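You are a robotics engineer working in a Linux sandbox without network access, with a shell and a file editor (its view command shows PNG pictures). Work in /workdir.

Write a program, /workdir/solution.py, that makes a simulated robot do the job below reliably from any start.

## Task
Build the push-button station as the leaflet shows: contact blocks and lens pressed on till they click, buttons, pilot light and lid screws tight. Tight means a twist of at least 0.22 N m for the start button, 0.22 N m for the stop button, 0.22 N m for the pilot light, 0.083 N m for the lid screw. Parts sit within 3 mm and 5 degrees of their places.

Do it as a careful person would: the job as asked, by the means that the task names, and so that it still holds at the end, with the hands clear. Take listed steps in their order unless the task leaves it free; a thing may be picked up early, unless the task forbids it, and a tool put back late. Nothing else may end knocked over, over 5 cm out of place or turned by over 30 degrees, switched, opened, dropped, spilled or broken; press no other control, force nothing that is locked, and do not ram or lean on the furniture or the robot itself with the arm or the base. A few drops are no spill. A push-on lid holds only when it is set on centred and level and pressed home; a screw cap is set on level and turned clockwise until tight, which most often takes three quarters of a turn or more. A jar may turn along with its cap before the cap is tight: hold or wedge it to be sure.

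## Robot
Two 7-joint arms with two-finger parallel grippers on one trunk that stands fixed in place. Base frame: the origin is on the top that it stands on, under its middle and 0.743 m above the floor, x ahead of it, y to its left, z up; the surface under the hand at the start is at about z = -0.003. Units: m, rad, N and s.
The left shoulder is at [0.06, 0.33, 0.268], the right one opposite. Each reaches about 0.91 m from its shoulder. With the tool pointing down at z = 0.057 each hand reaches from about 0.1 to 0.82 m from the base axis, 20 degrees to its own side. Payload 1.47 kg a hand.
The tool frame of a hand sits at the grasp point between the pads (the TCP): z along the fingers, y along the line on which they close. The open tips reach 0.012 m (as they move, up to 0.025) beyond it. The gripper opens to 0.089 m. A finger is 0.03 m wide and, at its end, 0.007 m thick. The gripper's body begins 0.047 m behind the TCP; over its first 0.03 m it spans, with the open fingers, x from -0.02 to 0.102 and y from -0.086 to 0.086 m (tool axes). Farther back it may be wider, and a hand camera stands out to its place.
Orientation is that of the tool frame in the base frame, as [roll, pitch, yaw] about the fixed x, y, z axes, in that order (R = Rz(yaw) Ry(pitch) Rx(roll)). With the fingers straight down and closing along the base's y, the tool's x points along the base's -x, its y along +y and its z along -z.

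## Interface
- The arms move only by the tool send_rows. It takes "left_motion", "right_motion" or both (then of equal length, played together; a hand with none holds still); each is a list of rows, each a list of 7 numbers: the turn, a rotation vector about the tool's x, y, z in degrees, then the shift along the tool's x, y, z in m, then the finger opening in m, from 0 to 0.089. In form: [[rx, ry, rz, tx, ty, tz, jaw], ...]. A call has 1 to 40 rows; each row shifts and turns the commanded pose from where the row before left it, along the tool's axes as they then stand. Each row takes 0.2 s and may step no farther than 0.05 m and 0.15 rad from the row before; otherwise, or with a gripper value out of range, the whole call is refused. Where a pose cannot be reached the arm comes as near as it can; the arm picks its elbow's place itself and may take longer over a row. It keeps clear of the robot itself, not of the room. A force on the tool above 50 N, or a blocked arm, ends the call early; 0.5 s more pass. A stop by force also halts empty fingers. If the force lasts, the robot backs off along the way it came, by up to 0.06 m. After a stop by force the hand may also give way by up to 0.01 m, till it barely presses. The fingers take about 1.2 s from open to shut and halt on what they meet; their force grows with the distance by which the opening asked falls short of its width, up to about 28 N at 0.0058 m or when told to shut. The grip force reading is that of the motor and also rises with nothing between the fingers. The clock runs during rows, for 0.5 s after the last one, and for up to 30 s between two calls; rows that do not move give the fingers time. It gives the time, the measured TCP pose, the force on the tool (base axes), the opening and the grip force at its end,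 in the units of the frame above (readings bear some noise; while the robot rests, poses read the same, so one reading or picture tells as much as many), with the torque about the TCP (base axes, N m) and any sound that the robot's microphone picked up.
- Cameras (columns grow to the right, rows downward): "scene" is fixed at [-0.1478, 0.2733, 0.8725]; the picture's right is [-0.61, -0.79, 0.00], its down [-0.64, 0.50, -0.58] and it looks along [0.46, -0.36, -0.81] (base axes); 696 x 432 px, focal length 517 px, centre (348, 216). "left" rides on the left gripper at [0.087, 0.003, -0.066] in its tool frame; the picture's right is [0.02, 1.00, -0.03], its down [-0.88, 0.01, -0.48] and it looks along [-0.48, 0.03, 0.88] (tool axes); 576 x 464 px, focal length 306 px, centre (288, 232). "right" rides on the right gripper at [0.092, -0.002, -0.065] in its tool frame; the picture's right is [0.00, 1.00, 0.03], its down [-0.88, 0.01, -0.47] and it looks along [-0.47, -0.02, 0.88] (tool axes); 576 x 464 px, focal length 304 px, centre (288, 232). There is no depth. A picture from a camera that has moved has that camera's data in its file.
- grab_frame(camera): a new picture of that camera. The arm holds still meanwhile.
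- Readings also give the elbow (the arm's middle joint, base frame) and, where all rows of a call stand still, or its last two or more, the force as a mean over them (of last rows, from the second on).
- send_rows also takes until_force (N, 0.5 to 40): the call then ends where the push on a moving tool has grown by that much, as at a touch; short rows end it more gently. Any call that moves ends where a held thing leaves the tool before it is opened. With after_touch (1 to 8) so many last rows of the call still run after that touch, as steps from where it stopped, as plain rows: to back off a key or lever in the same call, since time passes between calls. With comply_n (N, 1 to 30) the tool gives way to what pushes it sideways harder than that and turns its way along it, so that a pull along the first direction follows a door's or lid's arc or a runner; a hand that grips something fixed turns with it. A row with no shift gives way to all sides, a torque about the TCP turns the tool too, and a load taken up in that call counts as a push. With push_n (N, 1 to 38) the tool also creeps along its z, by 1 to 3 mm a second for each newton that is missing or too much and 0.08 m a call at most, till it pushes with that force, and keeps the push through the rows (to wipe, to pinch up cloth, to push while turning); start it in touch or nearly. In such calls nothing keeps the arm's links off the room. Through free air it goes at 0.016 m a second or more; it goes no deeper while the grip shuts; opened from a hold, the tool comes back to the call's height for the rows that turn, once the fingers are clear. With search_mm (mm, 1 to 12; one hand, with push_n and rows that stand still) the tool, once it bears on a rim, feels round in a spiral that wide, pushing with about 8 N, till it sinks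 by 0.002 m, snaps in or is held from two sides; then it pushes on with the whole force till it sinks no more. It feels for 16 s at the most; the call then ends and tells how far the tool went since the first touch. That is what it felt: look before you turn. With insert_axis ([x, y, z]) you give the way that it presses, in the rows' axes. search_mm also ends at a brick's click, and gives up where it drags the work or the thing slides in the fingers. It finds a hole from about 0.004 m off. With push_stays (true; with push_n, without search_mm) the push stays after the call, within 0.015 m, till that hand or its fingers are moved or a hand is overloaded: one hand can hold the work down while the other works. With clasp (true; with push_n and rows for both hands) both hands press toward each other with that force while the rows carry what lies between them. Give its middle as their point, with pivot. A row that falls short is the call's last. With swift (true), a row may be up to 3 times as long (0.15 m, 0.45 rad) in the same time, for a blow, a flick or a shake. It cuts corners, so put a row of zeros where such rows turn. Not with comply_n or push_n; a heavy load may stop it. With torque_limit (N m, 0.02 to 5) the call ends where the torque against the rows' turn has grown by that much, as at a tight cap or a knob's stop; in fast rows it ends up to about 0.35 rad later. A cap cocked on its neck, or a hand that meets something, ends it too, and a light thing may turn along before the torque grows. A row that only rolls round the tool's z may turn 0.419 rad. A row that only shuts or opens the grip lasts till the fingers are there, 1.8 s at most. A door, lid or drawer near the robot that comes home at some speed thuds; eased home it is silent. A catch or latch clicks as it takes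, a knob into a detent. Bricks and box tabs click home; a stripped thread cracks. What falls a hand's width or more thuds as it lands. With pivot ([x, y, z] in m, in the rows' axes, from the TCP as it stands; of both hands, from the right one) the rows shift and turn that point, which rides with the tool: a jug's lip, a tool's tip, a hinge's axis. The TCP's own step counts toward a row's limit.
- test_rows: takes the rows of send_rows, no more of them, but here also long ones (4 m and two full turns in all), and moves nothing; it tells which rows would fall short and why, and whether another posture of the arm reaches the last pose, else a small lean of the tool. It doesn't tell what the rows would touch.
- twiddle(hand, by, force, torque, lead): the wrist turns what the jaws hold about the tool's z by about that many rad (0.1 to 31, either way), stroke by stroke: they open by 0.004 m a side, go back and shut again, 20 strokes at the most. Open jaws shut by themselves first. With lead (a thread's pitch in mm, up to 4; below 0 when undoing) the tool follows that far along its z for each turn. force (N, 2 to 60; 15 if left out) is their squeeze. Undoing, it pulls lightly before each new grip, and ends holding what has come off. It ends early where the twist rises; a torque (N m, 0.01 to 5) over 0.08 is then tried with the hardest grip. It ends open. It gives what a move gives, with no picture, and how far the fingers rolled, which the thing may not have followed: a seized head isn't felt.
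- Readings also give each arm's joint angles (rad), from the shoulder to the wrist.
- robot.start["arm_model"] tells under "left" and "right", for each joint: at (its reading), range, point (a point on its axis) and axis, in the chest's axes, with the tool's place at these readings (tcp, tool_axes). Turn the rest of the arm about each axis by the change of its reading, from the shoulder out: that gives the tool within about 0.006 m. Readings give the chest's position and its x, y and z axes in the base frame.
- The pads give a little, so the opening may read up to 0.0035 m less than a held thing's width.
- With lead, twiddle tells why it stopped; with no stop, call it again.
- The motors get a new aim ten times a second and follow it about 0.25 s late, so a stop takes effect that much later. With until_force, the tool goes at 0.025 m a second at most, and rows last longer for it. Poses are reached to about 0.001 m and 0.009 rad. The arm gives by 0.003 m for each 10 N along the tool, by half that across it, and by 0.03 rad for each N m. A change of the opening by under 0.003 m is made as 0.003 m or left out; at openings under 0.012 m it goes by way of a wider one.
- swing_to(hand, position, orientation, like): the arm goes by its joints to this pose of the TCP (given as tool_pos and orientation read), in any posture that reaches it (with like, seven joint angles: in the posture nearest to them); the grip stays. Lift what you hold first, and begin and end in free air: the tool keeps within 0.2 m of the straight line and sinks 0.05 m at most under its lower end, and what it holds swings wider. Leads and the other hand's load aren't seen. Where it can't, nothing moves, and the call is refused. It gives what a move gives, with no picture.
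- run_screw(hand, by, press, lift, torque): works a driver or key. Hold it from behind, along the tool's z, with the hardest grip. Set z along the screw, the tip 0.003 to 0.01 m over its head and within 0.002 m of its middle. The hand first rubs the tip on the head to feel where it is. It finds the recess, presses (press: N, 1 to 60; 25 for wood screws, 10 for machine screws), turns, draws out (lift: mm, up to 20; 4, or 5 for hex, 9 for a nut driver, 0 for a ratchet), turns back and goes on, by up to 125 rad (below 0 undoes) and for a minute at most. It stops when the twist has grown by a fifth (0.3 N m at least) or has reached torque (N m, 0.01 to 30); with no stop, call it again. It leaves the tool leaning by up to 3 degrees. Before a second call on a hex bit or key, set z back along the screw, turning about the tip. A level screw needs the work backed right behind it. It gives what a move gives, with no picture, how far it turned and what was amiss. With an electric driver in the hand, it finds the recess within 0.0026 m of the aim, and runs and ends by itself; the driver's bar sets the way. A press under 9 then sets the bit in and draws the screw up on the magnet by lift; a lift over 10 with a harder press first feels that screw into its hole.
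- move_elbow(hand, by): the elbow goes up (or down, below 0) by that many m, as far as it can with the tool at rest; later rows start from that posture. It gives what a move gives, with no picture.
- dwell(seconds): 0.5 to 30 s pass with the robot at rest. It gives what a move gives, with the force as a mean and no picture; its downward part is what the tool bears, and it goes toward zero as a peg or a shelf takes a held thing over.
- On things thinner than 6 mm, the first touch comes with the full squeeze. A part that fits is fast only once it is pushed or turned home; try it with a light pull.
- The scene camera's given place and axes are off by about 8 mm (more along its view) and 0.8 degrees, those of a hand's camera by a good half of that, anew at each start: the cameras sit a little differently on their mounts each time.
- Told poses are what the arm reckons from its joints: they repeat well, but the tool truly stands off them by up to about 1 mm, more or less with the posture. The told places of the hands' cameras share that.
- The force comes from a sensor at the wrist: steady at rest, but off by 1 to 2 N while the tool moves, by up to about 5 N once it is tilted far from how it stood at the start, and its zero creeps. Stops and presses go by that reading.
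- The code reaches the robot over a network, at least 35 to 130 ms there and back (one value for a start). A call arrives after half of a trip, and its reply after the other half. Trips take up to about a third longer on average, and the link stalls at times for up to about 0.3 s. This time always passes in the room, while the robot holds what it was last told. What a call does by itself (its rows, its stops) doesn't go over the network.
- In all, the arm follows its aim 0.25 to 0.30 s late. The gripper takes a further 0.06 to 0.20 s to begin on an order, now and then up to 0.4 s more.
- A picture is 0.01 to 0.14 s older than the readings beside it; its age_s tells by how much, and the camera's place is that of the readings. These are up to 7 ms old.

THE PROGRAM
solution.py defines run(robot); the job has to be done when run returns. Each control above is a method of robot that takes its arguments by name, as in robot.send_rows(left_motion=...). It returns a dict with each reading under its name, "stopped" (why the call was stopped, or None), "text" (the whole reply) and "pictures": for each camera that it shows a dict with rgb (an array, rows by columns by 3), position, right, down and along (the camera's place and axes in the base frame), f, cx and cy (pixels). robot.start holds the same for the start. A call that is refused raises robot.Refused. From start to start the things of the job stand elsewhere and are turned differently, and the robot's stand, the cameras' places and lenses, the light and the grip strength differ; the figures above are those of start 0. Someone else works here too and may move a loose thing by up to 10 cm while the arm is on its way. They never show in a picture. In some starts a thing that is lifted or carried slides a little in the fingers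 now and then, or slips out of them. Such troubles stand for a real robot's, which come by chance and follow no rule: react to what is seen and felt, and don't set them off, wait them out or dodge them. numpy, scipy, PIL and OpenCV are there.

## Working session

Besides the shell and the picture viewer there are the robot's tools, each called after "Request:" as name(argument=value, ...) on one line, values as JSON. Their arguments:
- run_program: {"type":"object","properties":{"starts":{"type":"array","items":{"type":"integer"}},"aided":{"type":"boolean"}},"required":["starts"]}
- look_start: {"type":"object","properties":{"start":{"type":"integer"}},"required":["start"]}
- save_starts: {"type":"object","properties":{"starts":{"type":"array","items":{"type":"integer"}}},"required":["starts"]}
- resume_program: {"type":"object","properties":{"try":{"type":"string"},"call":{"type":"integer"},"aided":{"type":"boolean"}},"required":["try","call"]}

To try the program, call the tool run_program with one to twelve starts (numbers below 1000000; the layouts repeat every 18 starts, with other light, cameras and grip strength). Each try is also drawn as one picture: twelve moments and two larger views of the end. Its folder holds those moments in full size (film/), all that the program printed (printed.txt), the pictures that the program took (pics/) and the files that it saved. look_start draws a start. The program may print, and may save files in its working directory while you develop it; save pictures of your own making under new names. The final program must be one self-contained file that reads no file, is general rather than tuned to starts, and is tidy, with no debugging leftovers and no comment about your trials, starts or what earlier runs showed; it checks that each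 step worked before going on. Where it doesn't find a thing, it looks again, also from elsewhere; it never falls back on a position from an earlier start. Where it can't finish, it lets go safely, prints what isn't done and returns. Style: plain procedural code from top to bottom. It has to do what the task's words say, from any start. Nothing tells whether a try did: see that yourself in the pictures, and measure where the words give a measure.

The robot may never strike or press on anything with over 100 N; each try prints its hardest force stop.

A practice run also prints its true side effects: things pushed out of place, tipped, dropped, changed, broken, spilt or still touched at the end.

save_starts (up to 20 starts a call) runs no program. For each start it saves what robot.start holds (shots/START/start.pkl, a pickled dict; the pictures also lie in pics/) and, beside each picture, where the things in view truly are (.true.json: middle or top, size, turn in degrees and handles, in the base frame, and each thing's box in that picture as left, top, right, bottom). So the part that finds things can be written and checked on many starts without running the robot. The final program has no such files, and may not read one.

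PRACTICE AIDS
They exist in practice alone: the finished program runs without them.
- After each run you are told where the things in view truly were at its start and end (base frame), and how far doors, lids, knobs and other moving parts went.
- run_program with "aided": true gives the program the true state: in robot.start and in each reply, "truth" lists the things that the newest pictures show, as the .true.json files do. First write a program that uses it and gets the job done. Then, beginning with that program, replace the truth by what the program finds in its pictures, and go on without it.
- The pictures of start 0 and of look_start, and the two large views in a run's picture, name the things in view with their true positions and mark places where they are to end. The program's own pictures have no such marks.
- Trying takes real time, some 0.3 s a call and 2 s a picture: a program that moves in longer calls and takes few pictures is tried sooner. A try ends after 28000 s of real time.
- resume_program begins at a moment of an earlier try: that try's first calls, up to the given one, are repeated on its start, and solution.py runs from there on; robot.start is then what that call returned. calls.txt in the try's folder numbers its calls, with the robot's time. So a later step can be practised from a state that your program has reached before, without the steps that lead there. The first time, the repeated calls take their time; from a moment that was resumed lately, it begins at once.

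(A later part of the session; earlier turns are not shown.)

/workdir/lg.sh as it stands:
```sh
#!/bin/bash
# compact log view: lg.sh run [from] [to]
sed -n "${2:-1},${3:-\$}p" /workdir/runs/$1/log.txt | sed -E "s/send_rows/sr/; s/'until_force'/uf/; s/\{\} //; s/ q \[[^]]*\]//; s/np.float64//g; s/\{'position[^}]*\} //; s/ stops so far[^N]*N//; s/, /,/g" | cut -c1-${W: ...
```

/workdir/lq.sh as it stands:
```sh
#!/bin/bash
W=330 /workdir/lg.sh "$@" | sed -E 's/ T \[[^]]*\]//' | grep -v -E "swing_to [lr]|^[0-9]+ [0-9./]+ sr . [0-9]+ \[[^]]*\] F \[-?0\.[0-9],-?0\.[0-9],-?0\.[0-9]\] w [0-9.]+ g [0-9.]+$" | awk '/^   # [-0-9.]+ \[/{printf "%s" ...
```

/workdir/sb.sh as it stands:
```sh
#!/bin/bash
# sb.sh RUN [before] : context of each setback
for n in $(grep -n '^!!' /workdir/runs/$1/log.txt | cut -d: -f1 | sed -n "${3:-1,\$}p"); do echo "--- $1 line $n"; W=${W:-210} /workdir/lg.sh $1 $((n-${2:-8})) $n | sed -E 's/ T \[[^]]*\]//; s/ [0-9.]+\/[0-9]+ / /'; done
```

```bash
cd /workdir && cat dev/off.py | head -120; cat dev/hooks_log.py | head -70
```

```text
import pickle,glob,os,sys,time
for f in ('p1_geom','p2_parts','p3_vision','p4_motion','p5_survey','p6_handle','p7_task'):
    exec(compile(open('/workdir/src/%s.py'%f).read(),f,'exec'))
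class Rb: pass
def load_run(d,start=None):
    r=Rb(); r.start=pickle.load(open(start or d+'/start.pkl','rb')); begin(r)
    vs=[]
    for f in sorted(glob.glob(d+'/v*.pkl')):
        v=make_view(*pickle.load(open(f,'rb'))); v['name']=f[-8:-4]
        t=f[:-9]+'t'+f[-8:]
        if os.path.exists(t): v['truth']=pickle.load(open(t,'rb'))
        vs.append(v)
    return vs
RUNS={0:'/workdir/runs/007_start0',**{k:'/workdir/runs/009_start%d'%k for k in (1,2,3,4,5,6,7,11,12,13,14,17)}}
def sheet(ims,name,W=1400):
    rows=[[]]
    for im in ims:
        im=im[:,:W]
        if im.ndim==2: im=np.dstack([im]*3)
        if sum(i.shape[1] for i in rows[-1])+im.shape[1]>W: rows.append([])
        rows[-1].append(im)
    out=[]
    for r in rows:
        H=max(i.shape[0] for i in r); r=np.hstack([cv2.copyMakeBorder(i,0,H-i.shape[0],0,0,0) for i in r]); out.append(cv2.copyMakeBorder(r,0,0,0,W-r.shape[1],0))
    cv2.imwrite('/workdir/v/'+name+'.png',np.vstack(out)[:,:,::-1])
def load_ck(path):
    d=pickle.load(open(path,'rb')); d.pop('N'); S.update(d); S['shapes']=kit_shapes()
    for p in S['parts']: p['shape']=S['shapes'][p['kind']]
def mm(v): return np.round(np.asarray(v)*1000,1).tolist()
def getv(d,n): return make_view(*pickle.load(open('%s/v%04d.pkl'%(d,n),'rb')))
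def overlay(v,bodies,zoom=1,centre=None,half=None,others=(),gamma=0.7):
    im=(255*(v['rgb']/255.)**gamma).astype(np.uint8)
    x0=y0=0
    if centre is not None:
        c=project(v,np.array(centre)); x0,y0=int(np.clip(c[0]-half,0,576-2*half)),int(np.clip(c[1]-half,0,464-2*half)); im=im[y0:y0+2*half,x0:x0+2*half]
    im=cv2.resize(im,None,fx=zoom,fy=zoom,interpolation=cv2.INTER_CUBIC)
    for b in bodies:
        _,px,_=edge_samples(b,v,[o for o in others if o is not b])
        for u in (px-[x0,y0]+0.5)*zoom-0.5:
            u=np.round(u).astype(int)
            if 0<=u[0]<im.shape[1] and 0<=u[1]<im.shape[0]: im[u[1],u[0]]=(0,255,255)
    return im
def rdir(k): return '/workdir/runs/%s_start%d'%('034' if 1<=k<=9 else '035',k)
NAMES={'button box base':'base','button box lid':'lid','cable grommet':'black grommet','blanking grommet':'white grommet','pilot light':'pilot button','amber lens':'lens','lid screw':'screw','red screwdriver':'driver'}
def truths(k):
    out={}
    for f in sorted(glob.glob(rdir(k)+'/t*.pkl')):
        for t in pickle.load(open(f,'rb')):
            t['kind']=NAMES.get(t['name'],t['name'].replace('contact ','').replace('legend ','')); out[(t['name'],round(t['centre'][0],2),round(t['centre'][1],2))]=t
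    return list(out.values())
def load(k,ck='survey'):
    d=rdir(k); load_ck(d+'/ck_%s.pkl'%ck); N=pickle.load(open(d+'/ck_survey.pkl','rb'))['N']
    ns=sorted(int(f[-8:-4]) for f in glob.glob(d+'/v*.pkl')); vs=[]
    for n in ns: v=getv(d,n); v['n']=n; vs.append(v)
    return [v for v in vs if v['n']<=N],[v for v in vs if v['n']>N]

def load_new(k):
    """old survey checkpoint -> new structure"""
    S.clear(); r=Rb(); r.Refused=KeyError; r.start=pickle.load(open(rdir(k)+'/start.pkl','rb')); begin(r); P=S['parts']; sh=S['shapes']
    vs,cl=load(k); old=S['parts']; S['parts']=P; S['shapes']=sh
    for p in P:
        for o in old:
            if o['kind']==p['kind'] and not o.get('used') and o['t'] is not None: o['used']=1; p.update(t=o['t'],R=o['R'],mark=o['mark']); break
    return vs,cl
_s=open('/workdir/dev/hooks_log.py').read(); _N=[0]
exec(_s[_s.index('class _P'):_s.index('def mm(')])
def log(*a): pass
def ck(run,n): restore(None,'/workdir/runs/%s/ck_%s.gz'%(run,n))
def gv(run,n): return getv('/workdir/runs/'+run,n)
def plan_pic(vs=None,z=1):
    """top view: orthophoto, fixture heights, parts"""
    im=np.zeros(MAP_SIZE[::-1]+(3,),np.float32); w=np.full(MAP_SIZE[::-1],1e-9)
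    for v in vs or []:
        k=(on_map(v,beside_fingers(v),S['table'])>0)*(norm((cell_points()-v['c'])[...,:2])+0.03)**-8
        im+=np.dstack([on_map(v,v['rgb'][...,c],S['table']) for c in range(3)])*k[...,None]; w+=k
    im=np.uint8(255*(im/w[...,None]/255)**.7); F=S['fixtures']; F=F[np.argsort(F[:,2])]
    im[cell_of(F)]=cv2.applyColorMap(np.uint8(np.clip((F[:,2]-S['table'])/0.1,0,1)*255)[:,None],cv2.COLORMAP_JET)[:,0,::-1]
    f=footprints(placed()); im[f>cv2.erode(f,disc(1))]=255
    return cv2.resize(np.ascontiguousarray(im[110:690,60:440].transpose(1,0,2)[::-1,::-1]),None,fx=z,fy=z)
def snaps(run): return sorted(int(f[-8:-4]) for f in glob.glob('/workdir/runs/%s/v*.pkl'%run))
def cks(run): return sorted(int(f.split('ck_')[1][:-3]) for f in glob.glob('/workdir/runs/%s/ck_*.gz'%run))
def ck_at(run,n): ck(run,max(k for k in cks(run) if k<=n))
def track(run,name,a=0,b=99999):
    last=None
    for n in snaps(run):
        f='/workdir/runs/%s/t%04d.pkl'%(run,n)
        if a<=n<=b and os.path.exists(f):
            c=[(mm(t['centre']),t['yaw'],t['tilt']) for t in pickle.load(open(f,'rb')) if name in t['name']]
            if c and c!=last: print(n,name,*c); last=c
def part_of(kind,i=0): return [p for p in S['parts'] if p['kind']==kind][i]
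def true_body(run,n,kind,near=None):
    T=pickle.load(open('/workdir/runs/%s/t%04d.pkl'%(run,n),'rb'))
    T=[t for t in T if NAMES.get(t['name'],t['name'].replace('contact ','').replace('legend ',''))==kind]
    t=min(T,key=lambda t:0 if near is None else norm(t['centre']-near))
    b={'kind':kind,'shape':S['shapes'][kind],'R':turn(EZ,t['yaw']),'t':np.zeros(3)}; b['t']=t['centre']-middle(b); return b
def layout(k):
    restore(None,'/workdir/dev/st/ck_%d.gz'%k); S['resting']={side: spine(side, postures(side, [park_pose(side)])[0][0]) for side in HANDS}
    T=truths(k)
    for p in S['parts']:
        if (k,p['kind']) in ((1,'white grommet'),(8,'black grommet'),(0,'pilot button')):
            t=[t for t in T if t['kind']==p['kind']][0]; p.update(resting(p['kind'],turn(EZ,t['yaw']),np.array(t['centre'])))
    if k==4: part_of('screw',1).update(resting('screw',turn(EZ,-90)@resting_ways('screw')[0],vec(.272,-.254,0)))
    S['in vain']={kind: [] for kind in S['shapes']}; map_fixtures()

import pickle, time
_LOG=globals().get('_LOG') or open('log.txt','w')
def log(*a): _LOG.write(' '.join(map(str,a))+'\n'); _LOG.flush()
_T0=time.time(); _command=command; _N=[0]
def command(control, **kw):
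    t=time.time(); _N[0]+=1
    try: r=_command(control, **kw)
    except S['robot'].Refused as e:
        _N[0]-=1; log('-',control,'REFUSED',str(e)[:40],mm(kw.get('position',0)),np.round(kw.get('like',0),2).tolist()); raise
    except RuntimeError as e:
        r=S['last']; log(_N[0],control,'LOST',r['stopped'],r.get('heard'),[(mm(r[h+'_tool_pos']),r[h+'_width']) for h in HANDS]); raise
    h=kw.get('hand') or ('left' if 'left_motion' in kw else 'right')
    opt={k:(np.round(v,3).tolist() if not isinstance(v,str) else v) for k,v in kw.items() if 'motion' not in k and k not in('hand','like','orientation')}
    extra=[l for l in r['text'].split('\n') if not l.startswith(('clock','left_','right_','chest','left joints allow','right joints allow','stops so far'))]
    extra=[l.replace('the force on the tool changed by as much as was asked','TOUCH').replace("; the commanded pose now lies on the row's line, as far along as the tool got",'') for l in extra]
    log(_N[0],'%.1f/%.0f'%(r['clock'],time.time()-_T0),control,h[0],len(kw.get(h+'_motion',[])),opt,np.round(np.array(r[h+'_tool_pos'])*1000,1).tolist(),'F',r[h+'_force'],'T',r[h+'_wrist_torque'],'w',r[h+'_width'],'g',r[h+'_grasp_force'],'q',np.round(r[h+'_joint angles'],2).tolist(),*extra)
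    return r
_snap=snap
class _Cam:
    def __init__(s,r): s.r=r
    def grab_frame(s,camera):
        _N[0]+=1; r=s.r.grab_frame(camera=camera)
        if 'truth' in r: pickle.dump(r['truth'],open('t%04d.pkl'%_N[0],'wb')); _TR[:]=r['truth']
        pickle.dump((r['pictures'][camera],camera,tool(camera),float(reading(camera,'width'))),open('v%04d.pkl'%_N[0],'wb')); log(_N[0],'snap',camera,'%.0f'%(time.time()-_T0))
        return r
def snap(hand):
    r=S['robot']; S['robot']=_Cam(r)
    try: return _snap(hand)
    finally: S['robot']=r

import sys as _sys
class _P(pickle.Pickler):
    def persistent_id(self,o):
        if isinstance(o,dict):
            for k,v in S['shapes'].items():
                if v is o: return k
class _U(pickle.Unpickler):
    def persistent_load(self,k): return S['shapes'][k]
def checkpoint(name):
    import gzip
    d={k:v for k,v in S.items() if k not in ('robot','shapes','last')}
    d['N']=_N[0]; d['last']={k:v for k,v in S['last'].items() if k!='pictures'}
    with gzip.open('ck_%s.gz'%name,'wb',1) as f: _P(f).dump(d)
    log('CHECKPOINT',_N[0])
def restore(robot,path):
    import gzip
    S['shapes']=S.get('shapes') or kit_shapes(); d=_U(gzip.open(path,'rb')).load(); _N[0]=d.pop('N'); S.pop('stand',None); S.update(d); S['robot']=robot; S['aim']={}
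    if robot: S['last']={**S['last'],**robot.start}
def mm(v): return np.round(np.asarray(v)*1000,1).tolist()
def show_parts():
    log('scale',S['scale'],'table',S['table'],'wall',heading(S['wall'][0]),S['wall'][1],{h:mm(S['mount'][h]) for h in HANDS})
    for p in S['parts']: log(' ',p['kind'],None if p['t'] is None else (mm(middle(p)),round(heading(p['R'][:,1])-90),round(angle_between(p['R'][:,2],EZ)),round(p.get('mark',0),2)))
def note(*a): log('   #',*a)
_TR=[]
def truth(name): return [(t['centre'],t['yaw'],t['tilt']) for t in _TR if name in t['name']]
```

```bash
cd /workdir && grep -n '^!!' runs/046_start44/log.txt | head -8; n=$(grep -n '== install white block' runs/046_start44/log.txt | head -1 | cut -d: -f1); W=260 ./lq.sh 046_start44 $n $((n+42)) | cut -c1-250 | tail -28; n=$(grep -n '== press_home white block' runs/046_start44/log.txt | head -1 | cut -d: -f1);  ./lq.sh 046_start44 $n $((n+26)) | cut -c1-330
```

```text
507:!! Setback: the white block did not click
522:!! Setback: the white block did not click
537:!! Setback: the white block did not click
552:!! Setback: the white block did not click
567:!! Setback: the white block did not click
704:!! Setback: the base lies otherwise than it seemed to
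1849:!! The station is built.

== install white block cpu 94
   # plancpu 9.6
252 snap left 656
254 snap left 660
   # refit white block [0.4,-0.1,0.2] 0.3 0.82
   # take white block 2.13 left [100.3,76.8,2.4] grip [-21.7,-0.7,17.1] w 52.6 lean 31 31 to [180.1,38.9,2.5]
257 snap left 684
   # refit white block [-0.6,-0.0,-0.1] -0.2 0.65
259 489.3/686 sr l 4 {uf: 7.0} [102.1,75.2,29.3] F [-0.8,-0.5,0.0] w 0.065 g 0.1
260 491.1/687 sr l 6 {uf: 4.0} [102.2,75.5,24.1] F [-0.6,-0.4,-0.2] w 0.065 g 0.1
265 497.4/693 sr l 1 [185.8,55.3,64.6] F [-1.7,0.9,-0.1] w 0.0528 g 27.3
266 snap left 694
   # inhand white block [-0.4,0.1,-0.4] [-0.0,-0.1,0.1] 0.66
267 499.7/696 sr l 4 {uf: 7.0} [185.9,55.1,27.3] F [-1.7,1.1,-0.3] w 0.0528 g 27.5
268 501.6/698 sr l 8 {uf: 4.0} [186.0,55.1,24.1] F [-1.6,0.9,0.2] w 0.0528 g 27.7 stopped in row 6 (left hand): TOUCH
269 502.8/699 sr l 1 [186.0,55.1,24.0] F [-1.8,0.8,0.1] w 0.0623 g 0.1
270 504.1/700 sr l 3 [185.3,55.6,83.9] F [-2.0,1.3,-0.2] w 0.0623 g 0.0
271 snap left 701
   # refit white block [0.3,-1.0,-0.2] -0.1 0.67
   # plancpu 2.6
   # take white block 5.84 right [186.3,57.1,2.4] grip [-23.2,0.0,31.1] w 38.7 lean 34 56 to [214.0,4.0,-3.6]
278 snap right 713
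   # refit white block [1.3,0.7,-0.2] 0.3 0.67
280 523.8/716 sr r 5 {uf: 7.0} [191.0,68.2,30.1] F [0.3,0.5,0.1] w 0.0509 g 0.0
281 525.4/717 sr r 5 {uf: 4.0} [191.1,68.2,25.6] F [0.3,0.4,0.3] w 0.0509 g 0.1

== press_home white block cpu 123
363 snap left 843
   # refit base [-0.0,-0.2,-0.0] -0.1 0.67
365 667.0/844 sr l 3 {uf: 7.0} [326.4,-222.3,68.4] F [-0.6,0.3,0.2] w 0.0137 g 0.0
366 669.8/847 sr l 12 {uf: 4.0} [326.7,-222.7,62.8] F [-0.8,0.5,1.1] w 0.0137 g 0.1 stopped in row 11 (left hand): TOUCH
367 671.2/848 sr l 6 {'push_n': 30} [328.2,-227.7,63.8] F [-0.3,0.2,0.3] w 0.0137 g 0.0 stopped in row 5 (left hand): the force on the tool passed its limit at 50 N (the readings are from after the stop); the commanded pose is now the measured one
368 672.9/850 sr l 6 {'push_n': 38} [331.4,-235.4,64.3] F [-0.9,1.3,2.8] w 0.0137 g 0.1 stopped in row 6 (left hand): the force on the tool passed its limit at 50 N (the readings are from after the stop); the commanded pose is now the measured one
369 674.7/853 sr l 6 {'push_n': 1.6} [331.4,-235.4,63.6] F [-0.7,0.3,1.3] w 0.0137 g 0.0
!! Setback: the white block did not click
CHECKPOINT 370
== press_home white block cpu 123
372 678.9/856 sr l 2 [326.1,-221.9,125.1] F [-1.0,0.4,0.0] w 0.0137 g 0.0
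374 snap left 857
   # refit base [2.6,-4.9,0.0] 0.1 0.59
376 682.5/859 sr l 3 {uf: 7.0} [329.2,-227.0,68.1] F [-0.5,0.2,-0.1] w 0.0137 g 0.1
377 685.0/861 sr l 11 {uf: 4.0} [329.5,-227.6,62.8] F [-0.4,0.1,0.4] w 0.0137 g 0.0 stopped in row 10 (left hand): TOUCH
378 686.8/863 sr l 6 {'push_n': 30} [331.8,-234.5,63.0] F [-2.9,4.6,30.3] w 0.0141 g 1.1
379 688.6/866 sr l 6 {'push_n': 38} [332.2,-235.0,63.0] F [-4.8,7.3,37.6] w 0.0141 g 1.9
380 690.5/868 sr l 6 {'push_n': 1.8} [329.6,-227.4,63.6] F [-0.2,-0.7,2.6] w 0.0137 g 0.1
```

```bash
cd /workdir && n=$(grep -n '== install white block' runs/046_start44/log.txt | head -1 | cut -d: -f1); m=$(grep -n '== install blue block' runs/046_start44/log.txt | head -1 | cut -d: -f1); ./lq.sh 046_start44 $((m-34)) $m | cut -c1-250; ./lq.sh 046_start44 568 590 | cut -c1-200; grep -h -c "== press_home" runs/046_start*/log.txt runs/045_start*/log.txt | tr '\n' ' '
```

```text
   # refit white block [-0.1,0.3,-0.0] 0.0 0.83
   # plancpu 0.4
   # take white block 2.19 left [214.1,3.9,16.1] grip [0.0,0.0,49.8] w 38.7 lean 0 0 to 180
299 snap left 743
   # refit white block [-1.5,0.2,-0.0] -0.4 0.61
301 560.0/746 sr l 5 {uf: 7.0} [212.5,4.3,51.0] F [-0.6,0.3,0.2] w 0.0505 g 0.1
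302 561.7/747 sr l 5 {uf: 4.0} [213.0,4.2,46.4] F [-0.6,0.3,0.1] w 0.0505 g 0.0
306 snap left 754
   # inhand white block [-0.0,-0.1,2.2] [-0.0,-0.2,-0.0] 0.6
   # refit base [-0.0,0.3,0.1] -0.0 0.63
308 570.0/757 sr l 2 {uf: 7.0} [324.9,-228.0,63.0] F [-0.7,0.2,0.0] w 0.0388 g 27.1
309 572.6/759 sr l 9 {uf: 4.0} [325.8,-228.5,53.9] F [-0.6,0.3,0.3] w 0.0388 g 26.6
   # over white block [0.3,0.1,1.2] 
310 574.4/762 sr l 6 {'push_n': 30} [328.6,-234.9,51.8] F [-2.6,4.9,27.8] w 0.0388 g 27.4
311 576.2/764 sr l 6 {'push_n': 38} [329.2,-236.4,45.2] F [-4.2,7.2,37.1] w 0.0388 g 27.2
312 578.2/768 sr l 6 {'push_n': 1.6} [326.0,-229.5,46.4] F [-0.2,-0.7,2.8] w 0.0388 g 26.7
313 579.9/769 sr l 1 [325.5,-228.3,45.2] F [-1.2,-0.1,2.8] w 0.0448 g 0.0
315 snap left 771
   # over white block [0.3,0.4,2.6] seen
   # sits white block True 1 0.6
   # TRUE [('button box b',[312.0,-183.0,26.0],-75.0,0),('white contac',[327.0,-222.0,22.0],-74.0,0)]
CHECKPOINT 315
== install blue block cpu 118

CHECKPOINT 414
== press_home white block cpu 124
418 snap left 913
   # refit base [0.7,-1.3,-0.0] 0.0 0.64
420 743.5/914 sr l 3 {uf: 7.0} [332.0,-233.0,67.6] F [-0.8,0.3,0.5] w 0.0137 g 0.1
421 745.4/916 sr l 11 {uf: 4.0} [332.3,-232.8,62.8] F [-0.6,0.1,0.9] w 0.0137 g 0.1 stopped in row 7 (left hand): TOUCH
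422 747.2/918 sr l 6 {'push_n': 30} [334.1,-238.2,62.9] F [-4.6,7.7,30.9] w 0.0141 g 0.8
423 748.4/919 sr l 6 {'push_n': 38} [335.2,-239.5,61.7] F [-1.8,1.8,5.5] w 0.0137 g 0.0 heard: snap stopped in row 3 (left hand): the force on the tool passed its limit at 57 N (the readings are from 
424 750.2/921 sr l 6 {'push_n': 1.9} [335.7,-239.8,61.7] F [-0.7,0.3,2.9] w 0.0137 g 0.0
CHECKPOINT 425
== place_station  cpu 124
   # take base 0.6 left [317.4,-193.6,26.3] grip [0.0,0.0,21.4] w 62.7 lean 0 0 to [300.0,0.0,-3.6]
428 snap left 927
   # refit base [2.6,-6.6,0.2] -0.0 0.43
430 759.5/930 sr l 4 {uf: 7.0} [319.7,-200.4,23.7] F [-0.5,0.4,0.5] w 0.0745 g 0.1
0 0 0 1 0 0 6 0 0 1 0 0 0 0 0 0 0 0 0 0 0 0 
```

```bash
cd /workdir && for d in runs/045_start* runs/046_start*; do echo -n "${d#runs/} "; grep -E "push_n': (30|38)" $d/log.txt | sed -E "s/.*send_rows (.) .*push_n': ([0-9]+).*F \[([-0-9.]+), ([-0-9.]+), ([-0-9.]+)\].* q \[[^]]*\](.*)/\1\2\6/" | sed -E 's/ heard: snap/*/; s/ stopped.*limit at ([0-9]+) N.*/!\1/' | tr '\n' ' '; echo; done | cut -c1-200
```

```text
045_start18 r30* l30* l30* l30* l30* l30* 
045_start19 
045_start21 r30* l30* r30* r30* l30* l30* 
045_start23 r30* l30* r30* r30* r30* r30* 
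045_start25 r30* l30* r30* l30* l30* l30* 
045_start26 r30* r30* l30* l30* l30* r30* 
045_start28 l30* r30* l30* l30* r30* l30* 
045_start29 r30* r30* r30* l30* l30* l30* 
045_start30 r30* r30* r30* r30* r30* r30* 
045_start31 l30* l30* l30* l30* l30* l30* 
045_start32 l30* r30* r30* l30* l30* r30* 
045_start33 l30* l30* l30* r30* l30* r30* 
046_start34 l30* l30* l30* l30* l30* l30 l38* l30* 
046_start35 l30* l30* l30* l30* l30* l30* l30* 
046_start36 r30* r30* l30* l30* l30* l30* l30* 
046_start37 l30* l30* l30* l30* l30* l30* r30 r38 r30 r38* 
046_start38 r30* r30* r30* r30* l30* l30* r30* 
046_start40 r30* l30* l30* l30* l30* l30* 
046_start44 r30* r30* l30* l30* l30 l38 l30* l30!50 l38!50 l30 l38 l30 l38!50 l30 l38!50 l30 l38!50 l30 l38*!57 l30* 
046_start45 l30* r30* l30* l30* l30* l30* 
046_start47 r30* r30* r30* r30* r30* r30* l30* 
046_start48 r30* r30* r30* r30* r30* r30 r38 r30* 
```

```bash
cd /workdir && for r in 34 37 48; do n=$(grep -n "push_n': 38" runs/046_start$r/log.txt | head -1 | cut -d: -f1); echo "-- $r"; ./lg.sh 046_start$r $((n-3)) $((n+1)) | cut -c1-170; done; for r in 37 48; do n=$(grep -n "== press_home" runs/046_start$r/log.txt | head -1 | cut -d: -f1); ./lg.sh 046_start$r $n $((n+16)) | grep -E "push_n|TOUCH" | cut -c1-170; done; ./lg.sh 046_start44 500 583 | grep -E "push_n': 3" | cut -c1-150
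```

```text
-- 34
412 781.8/981 sr l 9 {uf: 4.0} [340.2,-26.2,56.8] F [0.3,-0.2,-0.1] T [0.02,0.02,-0.02] w 0.0116 g 28.4
   # over blue block [-0.1,-0.3,1.5] 
413 783.6/984 sr l 6 {'push_n': 30} [343.0,-30.2,55.6] F [-5.4,5.5,29.6] T [0.25,-0.08,0.03] w 0.0116 g 27.6
414 785.4/986 sr l 6 {'push_n': 38} [343.3,-31.1,53.7] F [-7.2,7.2,37.7] T [0.23,0.08,0.06] w 0.012 g 27.5 heard: snap
415 787.3/989 sr l 6 {'push_n': 2.0} [340.9,-26.8,53.7] F [1.4,-0.5,2.3] T [-0.12,-0.14,-0.02] w 0.0116 g 28.0
-- 37
1277 2403.2/4619 sr r 9 {uf: 4.0} [324.3,-9.3,105.1] F [1.3,0.5,-0.1] T [0.0,0.02,-0.01] w 0.0256 g 27.7
   # over lens [0.1,0.3,2.2] 
1278 2405.1/4625 sr r 6 {'push_n': 30} [326.6,-6.3,99.6] F [-4.8,-8.5,30.3] T [-0.24,0.17,-0.01] w 0.0256 g 28.0
1279 2407.0/4631 sr r 6 {'push_n': 38} [327.0,-5.7,99.7] F [-5.6,-9.8,37.4] T [-0.3,0.2,-0.01] w 0.0256 g 28.2
1280 2408.9/4637 sr r 6 {'push_n': 1.1} [324.2,-9.0,99.8] F [1.3,0.6,0.5] T [-0.02,0.05,-0.01] w 0.0256 g 27.5
-- 48
380 666.3/865 sr r 9 {uf: 4.0} [276.0,-23.4,48.6] F [-0.2,0.6,0.4] T [-0.1,-0.03,-0.01] w 0.0113 g 28.4 stopped in row 9 (right hand): TOUCH
   # over blue block [-0.2,0.3,2.4] 
381 668.1/868 sr r 6 {'push_n': 30} [279.1,-18.5,47.4] F [-2.4,-3.6,28.4] T [0.06,-0.04,-0.01] w 0.0113 g 28.0
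382 669.9/870 sr r 6 {'push_n': 38} [279.5,-18.0,47.3] F [-4.5,-7.2,37.7] T [0.16,0.01,0.02] w 0.0113 g 27.7
383 671.7/873 sr r 6 {'push_n': 1.6} [275.7,-23.6,48.5] F [0.4,0.6,1.3] T [-0.04,-0.05,0.0] w 0.0113 g 27.3
1289 2420.5/4649 sr r 11 {uf: 4.0} [323.6,-9.0,116.3] F [0.2,-0.2,0.5] T [-0.02,0.04,0.0] w 0.0 g 22.1 stopped in row 9 (right hand): TOUCH
1290 2422.4/4655 sr r 6 {'push_n': 30} [326.5,-5.7,115.3] F [-3.8,-6.5,29.3] T [-0.25,0.19,-0.01] w 0.0 g 21.8
1291 2424.4/4660 sr r 6 {'push_n': 38} [326.6,-5.7,114.4] F [-5.5,-9.2,37.6] T [-0.31,0.24,0.02] w 0.0 g 21.8 heard: snap
1292 2426.2/4666 sr r 6 {'push_n': 1.3} [323.9,-8.8,115.2] F [1.9,0.8,2.3] T [-0.01,0.0,-0.01] w 0.0 g 21.9
392 682.8/882 sr r 11 {uf: 4.0} [279.3,-24.1,57.2] F [-0.5,0.7,0.3] T [-0.12,-0.05,-0.01] w 0.014 g 0.1 stopped in row 7 (right hand): TOUCH
393 685.1/885 sr r 6 {'push_n': 30} [282.2,-20.7,55.1] F [-4.5,-4.4,27.2] T [-0.28,0.25,0.03] w 0.0152 g 1.3 heard: snap
394 686.9/887 sr r 6 {'push_n': 1.4} [279.4,-24.4,55.7] F [-0.3,0.5,0.9] T [-0.14,0.0,-0.02] w 0.014 g 0.1
367 671.2/848 sr l 6 {'push_n': 30} [328.2,-227.7,63.8] F [-0.3,0.2,0.3] T [-0.03,-0.06,0.01] w 0.0137 g 0.0 stopped in row 5 (left hand): the force o
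368 672.9/850 sr l 6 {'push_n': 38} [331.4,-235.4,64.3] F [-0.9,1.3,2.8] T [0.03,-0.05,0.03] w 0.0137 g 0.1 stopped in row 6 (left hand): the force on
378 686.8/863 sr l 6 {'push_n': 30} [331.8,-234.5,63.0] F [-2.9,4.6,30.3] T [0.27,0.09,0.02] w 0.0141 g 1.1
379 688.6/866 sr l 6 {'push_n': 38} [332.2,-235.0,63.0] F [-4.8,7.3,37.6] T [0.34,0.18,0.02] w 0.0141 g 1.9
389 702.5/878 sr l 6 {'push_n': 30} [332.5,-234.6,63.0] F [-4.5,7.4,29.9] T [0.25,0.12,0.03] w 0.0141 g 0.9
390 703.5/879 sr l 6 {'push_n': 38} [332.9,-235.1,63.8] F [-0.6,-0.2,0.5] T [0.01,-0.1,0.01] w 0.0137 g 0.2 stopped in row 2 (left hand): the force on
400 717.5/892 sr l 6 {'push_n': 30} [332.9,-236.7,63.1] F [-4.6,7.8,29.9] T [0.34,0.13,0.02] w 0.0141 g 1.5
401 718.5/893 sr l 6 {'push_n': 38} [333.5,-236.6,63.7] F [-0.2,-0.2,1.0] T [0.02,-0.05,0.01] w 0.0137 g 0.0 stopped in row 2 (left hand): the force o
411 733.0/906 sr l 6 {'push_n': 30} [333.7,-237.9,63.1] F [-4.7,7.8,30.5] T [0.32,0.11,0.03] w 0.0141 g 1.5
412 734.0/907 sr l 6 {'push_n': 38} [334.0,-238.5,63.4] F [-0.7,0.2,0.4] T [-0.04,-0.1,0.01] w 0.0137 g 0.0 stopped in row 2 (left hand): the force on
422 747.2/918 sr l 6 {'push_n': 30} [334.1,-238.2,62.9] F [-4.6,7.7,30.9] T [0.29,0.09,-0.08] w 0.0141 g 0.8
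423 748.4/919 sr l 6 {'push_n': 38} [335.2,-239.5,61.7] F [-1.8,1.8,5.5] T [-0.02,0.05,0.01] w 0.0137 g 0.0 heard: snap stopped in row 3 (left hand): 
```

```bash
cd /workdir && W=170 ./sb.sh 046_start37 5 1,3; W=170 ./sb.sh 046_start35 5 1,3;  W=170 ./sb.sh 046_start34 5; W=170 ./sb.sh 046_start36 7
```

```text
--- 046_start37 line 597
   # refit white grommet [0.2,-0.1,0.1] -0.8 0.56
426 sr l 1 [115.8,244.1,105.7] F [-0.3,-0.6,0.3] w 0.04 g 0.1 left hand out of reach,approached as far as the arm can: row 1 (row 1: the ar
427 sr l 7 {uf: 7.0} [115.8,244.1,105.7] F [-0.3,-0.5,0.3] w 0.04 g 0.1 left hand out of reach,approached as far as the arm can: row 1 (row
428 sr l 40 {uf: 4.0} [115.8,244.1,105.7] F [-0.2,-0.5,0.2] w 0.04 g 0.1
429 sr l 30 {uf: 4.0} [115.8,244.1,105.7] F [-0.4,-0.4,0.1] w 0.04 g 0.0
!! Setback: the fingers did not get to the white grommet
--- 046_start37 line 608
431 swing_to l 0 [325.5,395.8,258.1] F [-0.3,-0.6,0.2] w 0.04 g 0.1
432 swing_to l 0 [136.0,763.4,348.6] F [-0.3,-0.6,-0.1] w 0.04 g 0.1
433 swing_to r 0 [535.5,-356.5,327.7] F [0.3,0.2,-0.3] w 0.089 g 0.0
434 swing_to r 0 [218.7,164.2,316.0] F [0.4,-0.1,-0.6] w 0.089 g 0.2
435 sr r 8 [126.0,242.8,114.2] F [0.3,0.0,-0.6] w 0.089 g 0.1 right hand out of reach,approached as far as the arm can: row 8 (row 8: the arm
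!! Setback: the right arm did not get through
--- 046_start37 line 637
453 sr l 4 {uf: 7.0} [462.4,414.5,28.0] F [-0.4,-0.6,0.3] w 0.0147 g 27.8
454 sr l 7 {uf: 4.0} [462.6,414.6,27.3] F [-0.5,-0.5,0.9] w 0.0147 g 27.9 stopped in row 4 (left hand): TOUCH
455 sr l 1 [462.6,414.6,27.3] F [-0.5,-0.5,0.4] w 0.0243 g 0.1
456 sr l 3 [463.2,414.3,87.2] F [-0.6,-0.2,0.2] w 0.0243 g 0.1
457 snap left 1086
!! Setback: the white grommet lies otherwise than it seemed to
--- 046_start35 line 169
   # refit green block [0.9,0.1,-0.1] -0.6 0.6
129 sr l 1 [446.7,-35.8,70.3] F [0.2,0.3,0.0] w 0.0488 g 0.0
130 sr l 5 {uf: 7.0} [446.8,-35.8,29.9] F [0.0,0.4,-0.1] w 0.0488 g 0.2
131 sr l 5 {uf: 4.0} [447.0,-35.8,25.2] F [0.1,0.2,-0.1] w 0.0488 g 0.0
132 sr l 1 [447.0,-35.9,25.3] F [0.2,0.2,-0.1] w 0.0 g 21.6
!! Setback: the green block is not between the fingers
--- 046_start35 line 399
   # plancpu 2.6
   # take red block 5.2 left [349.0,243.7,2.6] grip [-23.4,0.0,27.5] w 37.4 lean 26 64 to [464.0,114.0,-3.5]
300 swing_to l 0 [356.4,248.5,91.3] F [-0.1,-0.3,-0.2] w 0.0436 g 0.1
301 sr l 1 [356.5,248.1,91.4] F [-0.2,-0.3,-0.3] w 0.0496 g 0.1
302 snap left 734
!! Setback: the red block lies otherwise than it seemed to
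--- 046_start35 line 628
455 swing_to l 0 [509.1,451.4,220.9] F [-0.3,-0.2,-0.5] w 0.0216 g 0.2
456 swing_to l 0 [136.4,763.7,347.7] F [-0.1,0.1,-0.5] w 0.0216 g 0.1
457 swing_to r 0 [585.0,-364.7,336.3] F [0.0,0.0,-0.1] w 0.0472 g 0.2
458 swing_to r 0 [271.2,243.3,315.7] F [-0.3,-0.2,-0.2] w 0.0472 g 0.0
459 sr r 8 [188.1,273.3,163.8] F [0.1,-0.1,-0.4] w 0.0472 g 0.1 right hand out of reach,approached as far as the arm can: row 6 (row 6: the
!! Setback: the right arm did not get through
--- 046_start34 line 170
120 swing_to r 0 [569.3,-365.9,298.1] F [0.0,0.2,0.1] w 0.0888 g 0.1
121 swing_to r 0 [264.2,206.2,246.7] F [0.1,-0.7,-0.9] w 0.0888 g 0.2
122 sr r 5 [264.5,205.9,90.4] F [0.0,-0.5,-0.9] w 0.0888 g 0.2
123 sr r 1 [264.5,205.6,91.0] F [0.0,-0.7,-0.8] w 0.0488 g 0.0
124 snap right 449
!! Setback: the green block lies otherwise than it seemed to
--- 046_start34 line 779
   # inhand white plate [-0.1,-0.1,1.7] [0.0,0.3,-0.0] 0.25
   # refit box [-0.2,-0.2,-0.1] 0.0 0.69
554 sr l 1 [336.5,-13.8,106.7] F [0.2,-0.2,0.2] w 0.0488 g 26.6
555 sr l 3 {uf: 7.0} [336.9,-14.1,84.9] F [0.2,0.0,0.1] w 0.0488 g 27.2
556 sr LOST stopped in row 7 (left hand): the force on the tool changed by as much as was asked; the commanded pose now lies on the row's line,as far along as the tool go
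!! Setback: the white plate slipped out of the fingers
--- 046_start34 line 1125
844 snap right 2125
   # refit stop button [0.1,0.5,-0.0] 0.2 0.5
845 sr r 1 [431.7,-294.3,90.9] F [-1.0,2.3,25.7] w 0.062 g 0.1
846 sr r 4 {uf: 7.0} [432.8,-293.6,90.9] F [0.1,0.7,2.3] w 0.062 g 0.0 stopped in row 1 (right hand): TOUCH
847 sr r 1 [426.7,-296.3,93.6] F [-0.2,0.6,0.6] w 0.062 g 0.2
!! Setback: the fingers did not get to the stop button
--- 046_start34 line 1836
CHECKPOINT 1382
== park  cpu 267
1383 sr l 5 [347.6,-13.4,316.1] F [-0.1,-0.5,0.8] w 0.03 g 0.1
1384 swing_to l 0 [489.1,443.9,332.5] F [-0.3,-0.3,1.2] w 0.03 g 0.1
1385 swing_to l 0 [137.9,763.3,348.3] F [-0.1,-0.1,1.0] w 0.03 g 0.0
!! The station is built.
--- 046_start36 line 1111
829 snap right 2327
   # refit screw [0.8,4.6,0.0] -2.0 0.38
830 sr r 1 [473.8,-283.2,69.6] F [-0.5,-1.0,-0.3] w 0.0217 g 0.1
831 sr r 5 {uf: 7.0} [473.6,-283.0,27.5] F [-0.5,-0.9,-0.2] w 0.0217 g 0.1
832 sr r 7 {uf: 4.0} [473.9,-283.6,24.2] F [-1.0,-0.8,0.3] w 0.0217 g 0.1 stopped in row 7 (right hand): TOUCH
833 sr r 1 [473.6,-282.4,24.8] F [-0.7,-1.3,0.0] w 0.0217 g 0.0
834 sr r 1 [475.0,-281.1,27.8] F [-0.4,0.2,4.5] w 0.0 g 21.8
!! Setback: the screw is not between the fingers
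--- 046_start36 line 1170
876 sr r 1 [424.4,49.0,85.7] F [-0.4,-1.0,-0.2] w 0.0208 g 0.0
877 snap right 2404
   # refit screw [0.3,-0.0,-0.0] 0.3 0.4
878 sr r 1 [424.6,49.6,65.2] F [-0.1,-1.2,-0.4] w 0.0208 g 0.0
879 sr r 5 {uf: 7.0} [424.4,49.8,23.7] F [-0.3,-1.2,1.2] w 0.0208 g 0.1
880 sr r 7 {uf: 4.0} [424.3,49.8,23.2] F [-0.7,-0.9,-0.2] w 0.0208 g 0.2 stopped in row 3 (right hand): TOUCH
881 sr r 1 [424.3,49.6,24.1] F [-0.7,-0.8,-0.1] w 0.0208 g 0.2
!! Setback: the fingers did not get to the screw
--- 046_start36 line 1729
   # over lens [0.2,0.1,-0.0] seen
   # sits lens True 1 0.62
   # TRUE [('button box b',[299.0,-36.0,24.0],-91.0,0)]
CHECKPOINT 1281
== park  cpu 211
1282 swing_to l 0 [527.1,412.6,250.4] F [-0.2,-1.1,-0.1] w 0.0291 g 0.0
1283 swing_to l 0 [136.7,762.9,347.7] F [-0.2,-1.2,-0.1] w 0.0291 g 0.0
!! The station is built.
```

```bash
cd /workdir && sed -n 1,109p src/p2_parts.py; cat dev/u4.py; export OMP_NUM_THREADS=1 OPENBLAS_NUM_THREADS=1; python3 dev/u4.py 046_start38 2>&1 | cut -c1-900
```

```text
# ---------------------------------------------------------------- the kit at scale 1
# Each part stands upright on its origin; +y is the back of the station.

def base_shape():
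    pieces = [box(-100, 100, -29, 29, 0.5, 3.6, "black"), box(-100, 100, -29, -26.1, 3.6, 24, "black"),
              box(-100, 100, 26.1, 29, 3.6, 24, "black")]
    for k in (-1, 1):
        ends = (k * 100, k * 97.1)
        pieces += [box(*ends, -26.1, -18.2, 3.6, 24, "black"), box(*ends, 0.2, 26.1, 3.6, 24, "black"),
                   box(*ends, -18.2, 0.2, 3.6, 8, "black"), box(k * 84, k * 96, 13, 25, 3.6, 55, "black"),
                   ring(2, vec(k * 90, 19, 55)), box(k * 77.2, k * 87.1, -25.35, -23.2, 3.6, 28, "black")]
        pieces += [lathe([(1.4, 3.6), (1.4, 11)], "black", 26 * i - 65, 4 + k * 11) for i in range(6)]
    return join(pieces)


def lid_shape(foot=0.0, below=()):
    top = foot + 33.9
    pieces = [box(-100, 100, -29.1, 29.1, foot, top, "yellow", 2), *below] + [ring(2.5, vec(x, 19, top)) for x in (-90, 90)]
    for x in (-52, 0, 52):
        pieces += [lathe([(12.9, top), (12.9, top + 2.5)], "yellow", x, 4), ring(10.9, vec(x, 4, top + 2.5))]
    holes = [(vec(x, 4, top + 2.5), 11.5, "any") for x in (-52, 0, 52)]
    return join(pieces, holes + [(vec(x, -29, foot + 17), 12, "any") for x in range(-50, 51, 10)])


def block_shape(colour):
    pieces = [box(-5.7, 5.7, -17.9, 17.9, 0, 33, colour), box(-2.8, 2.8, -2.8, 2.8, 33, 37, "black")]
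    spots = []
    for k in (-1, 1):
        pieces += [ring(2, vec(0, k * 11, 0), -EZ), ring(3.2, vec(0, k * 11.6, 33))]
        spots += [(vec(0, k * 11, 0), 3, "any"), (vec(0, k * 11.6, 33), 4.5, "any"), (vec(0, k * 19.5, 25), 6, "any")]
    return join(pieces, spots)


def grommet_shape(colour):
    return join([box(k * 2.05, k * 6.85, -11.75, 11.75, 0, 17.3, colour, 0.4) for k in (1, -1)]
                + [box(-2.05, 2.05, -8.7, 8.7, 1, 17)])


def plate_shape(colour):
    bars = [box(*sides, 0, 4)[0][0] for sides in ((-18, -12, -12, 12), (12, 18, -12, 12), (-18, 18, 12, 16.8), (-18, 18, -31.2, -12))]
    return join([(bars, *box(-18, 18, -31.2, 16.8, 0, 4, colour)[1:]), ring(13.1, 4 * EZ)],
                [(4 * EZ, 14, "any"), (4 * EZ, 9, "table")] + [(vec(x, -24, 4), 5.5, "any") for x in range(-12, 13, 4)])


def button_shape(collar, *head):
    return join([lathe([(10.4, 0), (10.4, 13.9)], "black"), lathe([(15.4, 13.9), (15.4, 25.2)], collar), *head])


def driver_shape():
    handle = [([(7.2, 99.8), (12.5, 106.5), (12.7, 110.6), (12.3, 126)], "red"),
              ([(12.3, 126), (15.6, 143.4), (16.3, 161.8), (16.3, 187.4)], "black"),
              ([(16.3, 187.4), (16, 196.6), (12.7, 201.7), (7.2, 204), (0.5, 205)], "red")]
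    return join([lathe([(0.6, 0), (3, 6), (3, 99.8)])] + [lathe(*piece, square=0.04, oval=0.03) for piece in handle])


def kit_shapes():
    shapes = {"base": base_shape(), "lid": lid_shape(), "driver": driver_shape(),
              "box": lid_shape(24.1, [box(-100, 100, -29, 29, 0.5, 24, "black")]),
              "start button": button_shape("metal", lathe([(11.9, 25.2), (11.9, 30.1), (9.5, 31.8)], "green")),
              "pilot button": button_shape("black", lathe([(8, 25.2), (8, 32), (7.5, 33)], "white")),
              "stop button": button_shape("metal", lathe([(12, 25.2), (12, 31.8)], "black"),
                                          lathe([(19, 31.8), (19, 40.8), (13.6, 45.1), (1, 47.6)], "red")),
              "lens": join([lathe([(12, 0), (12, 11), (9.1, 13.2), (1, 15)], "amber")]),
              "screw": join([lathe([(1.5, 0), (2.2, 1), (2.2, 14)], "metal"),
                             lathe([(4.6, 14), (4.6, 16.6), (3, 17.6)], "metal")])}
    shapes.update({f"{colour} block": block_shape(colour) for colour in ("green", "red", "white", "blue")})
    shapes.update({f"{colour} plate": plate_shape(colour) for colour in ("green", "red", "white")})
    shapes.update({f"{colour} grommet": grommet_shape(colour) for colour in ("black", "white")})
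    return shapes


def grip_faces(kind, up):
    """Where the pads may bear: the closing axis, the width, and the face's half length, foot and top."""
    flats = {"base": [(EY, 58, 30, 2, 24)], "lid": [(EY, 58.2, 30, 2, 32)],
             "block": [(EX, 11.4, 17.9, 0, 33), (EY, 35.8, 5.7, 0, 33)],
             "grommet": [(EX, 14, 11, 1, 17), (EY, 23.8, 6, 1, 17)], "plate": [(EX, 36, 20, 0, 4), (EY, 48, 17, 0, 4)]}
    rounds = {"stop button": (38, 2, 31.8, 40.8), "button": (30.8, 2, 13.9, 25.2), "lens": (24, 2, 0, 11),
              "screw": (9.3, 1.5, 14, 16.6), "driver": (30.5, 4, 146, 190)}
    if family(kind) in flats:
        return flats[family(kind)]
    axes = [turn(EZ, k)[:, 0] for k in range(0, 180, 15)] if abs(up[2]) > 0.9 else [unit(np.cross(EZ, up))]
    return [(axis, *(rounds.get(kind) or rounds[family(kind)])) for axis in axes]


def is_round(kind):
    return family(kind) in ("button", "lens", "screw", "driver")


def resting_ways(kind):
    """The turns from upright in which a part can lie on the table, the likeliest first."""
    flat, side, over = turn(EY, 90), turn(EX, 90), turn(EY, 180)
    ways = {"block": [flat, np.eye(3), side], "screw": [turn(EY, 80)], "stop button": [turn(EY, 80), np.eye(3), over],
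            "button": [np.eye(3), flat, over], "grommet": [np.eye(3), flat, side], "plate": [np.eye(3), over],
            "lens": [np.eye(3), flat, over], "driver": [flat]}
    return ways.get(kind) or ways.get(family(kind), [np.eye(3)])


def family(kind):
    return kind.split()[-1]


def resting(kind, R, place):
    """A body of this kind with these axes that lies on the table with its middle over the place."""
    body = {"kind": kind, "shape": S["shapes"][kind], "R": R, "t": np.zeros(3)}
    foot = 0 if R[2, 2] > 0.999 else to_world(body, body["shape"]["cloud"])[:, 2].min()
    body["t"] = vec(*(place[:2] - middle(body)[:2]), S["table"] - foot)
    return body

exec(open('/workdir/dev/off.py').read())
import sys
# plate yaw/height relative to lid over time
for k in sys.argv[1:]:
    run=k; last={}; out={}
    for n in snaps(run):
        f='/workdir/runs/%s/t%04d.pkl'%(run,n)
        if not os.path.exists(f): continue
        T=pickle.load(open(f,'rb')); lid=[t for t in T if 'box lid' in t['name']]
        if not lid: continue
        lid=lid[0]
        for t in T:
            if 'plate' in t['name'] and norm((np.array(t['centre'])-lid['centre'])[:2])<0.07 and 0.01<t['centre'][2]-lid['centre'][2]<0.03:
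                d=(np.array(t['centre'])-lid['centre'])@turn(EZ,lid['yaw'])*1000
                c=(int((t['yaw']-lid['yaw']+180)%360-180),t['tilt'],int(round(d[2])))
                nm=t['name'][0]
                if nm not in last or abs(c[0]-last[nm][0])>1 or abs(c[1]-last[nm][1])>1: out.setdefault(nm,[]).append((n,*c)); last[nm]=c
    print(run,out)
046_start38 {'g': [(579, 0, 0, 19)], 'r': [(623, 0, 0, 19), (672, 11, 3, 19)], 'w': [(644, 0, 0, 19)]}
```

```bash
cd /workdir && n=$(grep -n '^659 ' runs/046_start38/log.txt | cut -d: -f1); ./lg.sh 046_start38 $((n-5)) $((n+18)) | cut -c1-190; export OMP_NUM_THREADS=1 OPENBLAS_NUM_THREADS=1; python3 dev/u4.py $(cd runs; ls -d 046* 041* 040*) 2>&1 | cut -c1-250
```

```text
655 1136.7/1354 sr r 1 [244.3,24.1,117.8] F [-0.1,-0.5,-0.5] T [0.11,-0.01,0.01] w 0.032 g 27.9
656 1137.7/1355 sr r 2 {uf: 7.0} [244.7,24.2,107.0] F [-0.4,-0.1,-0.9] T [0.05,-0.05,0.01] w 0.032 g 28.2
657 1141.1/1360 sr r 14 {uf: 4.0} [244.7,24.5,94.7] F [-0.7,-0.2,1.1] T [-0.06,-0.04,-0.01] w 0.032 g 28.0
   # over start button [-0.1,0.1,3.8] 
658 1142.2/1362 sr r 1 [244.6,24.5,93.7] F [-0.3,-0.3,-0.4] T [0.07,-0.05,0.01] w 0.0384 g 0.1
659 1144.4/1363 sr r 7 [244.5,24.2,94.2] F [0.0,-0.2,-0.6] T [0.06,0.0,0.01] w 0.0384 g 0.0
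660 1145.6/1365 sr r 1 [244.7,24.2,94.2] F [-0.4,-0.2,-0.6] T [0.07,-0.04,0.01] w 0.032 g 27.9
661 1146.4/1367 sr r 1 [244.9,24.7,94.1] F [-1.9,-2.6,6.3] T [-0.02,0.0,0.01] w 0.032 g 28.1
662 1155.3/1396 sr r 26 {'torque_limit': 0.08} [245.2,24.5,92.9] F [1.1,-0.7,2.2] T [0.05,0.0,0.04] w 0.032 g 28.0
663 1156.1/1398 sr r 1 [245.1,24.5,92.9] F [-0.1,0.2,0.1] T [0.06,-0.04,0.0] w 0.032 g 28.0
664 1157.1/1400 sr r 1 [245.0,24.4,92.8] F [0.2,-0.1,-0.5] T [0.05,0.03,0.01] w 0.0394 g 0.1
665 1160.5/1402 sr r 14 [245.0,24.0,92.9] F [-0.1,-0.4,-0.5] T [0.1,-0.01,0.0] w 0.0394 g 0.2
666 1161.8/1404 sr r 1 [245.2,24.0,93.0] F [0.1,0.1,-0.1] T [0.05,0.0,0.02] w 0.032 g 28.0
667 1162.6/1406 sr r 1 [245.4,24.5,93.0] F [-1.2,-2.5,6.3] T [0.06,0.04,0.01] w 0.032 g 27.7
668 1171.2/1433 sr r 26 {'torque_limit': 0.08} [245.0,24.4,91.6] F [-0.1,1.1,1.9] T [-0.01,0.02,0.03] w 0.032 g 27.9
669 1172.0/1435 sr r 1 [245.0,24.1,91.6] F [0.2,0.2,0.0] T [0.08,0.01,0.01] w 0.032 g 27.9
670 1173.1/1438 sr r 1 [244.9,24.1,91.5] F [-0.1,-0.3,-0.5] T [0.08,-0.02,0.0] w 0.0394 g 0.1
671 1174.3/1438 sr r 3 [244.3,23.8,152.2] F [0.0,-0.3,-0.7] T [0.08,0.0,0.01] w 0.0394 g 0.1
672 snap right 1439
   # over start button [-0.4,-0.2,0.1] seen
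   # sits start button True 1 0.64
   # TRUE [('button box b',[231.0,-27.0,28.0],-100.0,0),('start button',[245.0,24.0,67.0],-92.0,0)]
CHECKPOINT 672
== install pilot button cpu 194
040_start0 {'g': [(216, -180, 180, 17)], 'r': [(237, -1, 2, 19), (352, -3, 2, 18)], 'w': [(261, 1, 0, 17)]}
040_start1 {}
040_start13 {'r': [(208, 0, 0, 19)], 'w': [(226, 0, 0, 19)]}
040_start14 {'g': [(148, 0, 0, 19)], 'r': [(166, 0, 0, 19)]}
040_start4 {'g': [(283, 0, 0, 17)], 'w': [(316, 0, 0, 17)]}
040_start8 {'g': [(187, 0, 0, 20)], 'r': [(205, 0, 0, 20)], 'w': [(224, 0, 0, 20)]}
041_start0 {'g': [(116, 0, 0, 17)], 'r': [(137, 0, 0, 17)], 'w': [(159, 0, 0, 17)]}
041_start11 {'g': [(113, 0, 0, 18)], 'r': [(133, 0, 0, 18)], 'w': [(175, 0, 0, 18), (353, 6, 3, 19), (405, 4, 2, 19)]}
041_start13 {'g': [(172, 0, 0, 19)], 'r': [(191, -1, 0, 19)], 'w': [(209, 0, 0, 19)]}
041_start14 {'g': [(123, 0, 0, 19)], 'r': [(141, 0, 0, 19)], 'w': [(192, 0, 0, 19)]}
041_start8 {'g': [(118, 0, 0, 20)], 'r': [(136, 0, 0, 20)], 'w': [(154, 1, 0, 20)]}
046_start34 {'g': [(496, 0, 0, 18)], 'r': [(514, -1, 0, 18)], 'w': [(564, 1, 5, 20), (642, 0, 0, 18)]}
046_start35 {'g': [(577, 1, 0, 18), (769, -3, 0, 18)], 'r': [(596, 0, 0, 18), (769, -2, 0, 18), (775, 0, 0, 18)], 'w': [(639, 0, 0, 18), (669, 5, 2, 19), (820, 3, 0, 18)]}
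046_start36 {'g': [(450, 0, 0, 17)], 'r': [(471, 0, 0, 17)], 'w': [(496, 1, 0, 17)]}
046_start37 {'g': [(539, 0, 0, 19)], 'r': [(588, 0, 0, 19)], 'w': [(611, 0, 0, 19)]}
046_start38 {'g': [(579, 0, 0, 19)], 'r': [(623, 0, 0, 19), (672, 11, 3, 19)], 'w': [(644, 0, 0, 19)]}
046_start40 {'g': [(694, 0, 0, 17)], 'w': [(725, 0, 0, 17)], 'r': [(767, 1, 0, 17)]}
046_start44 {'g': [(556, 0, 0, 20), (675, -3, 0, 20), (758, -1, 0, 19)], 'r': [(574, 0, 0, 20)], 'w': [(593, 0, 0, 20)]}
046_start45 {'g': [(533, 0, 0, 18)], 'r': [(551, 0, 0, 18)], 'w': [(588, 0, 0, 18)]}
046_start47 {'g': [(551, -1, 0, 18)], 'r': [(571, 0, 0, 18)], 'w': [(612, 0, 0, 18)]}
046_start48 {'g': [(546, 0, 0, 17)], 'r': [(602, 0, 0, 17)], 'w': [(623, 0, 0, 17)]}
```

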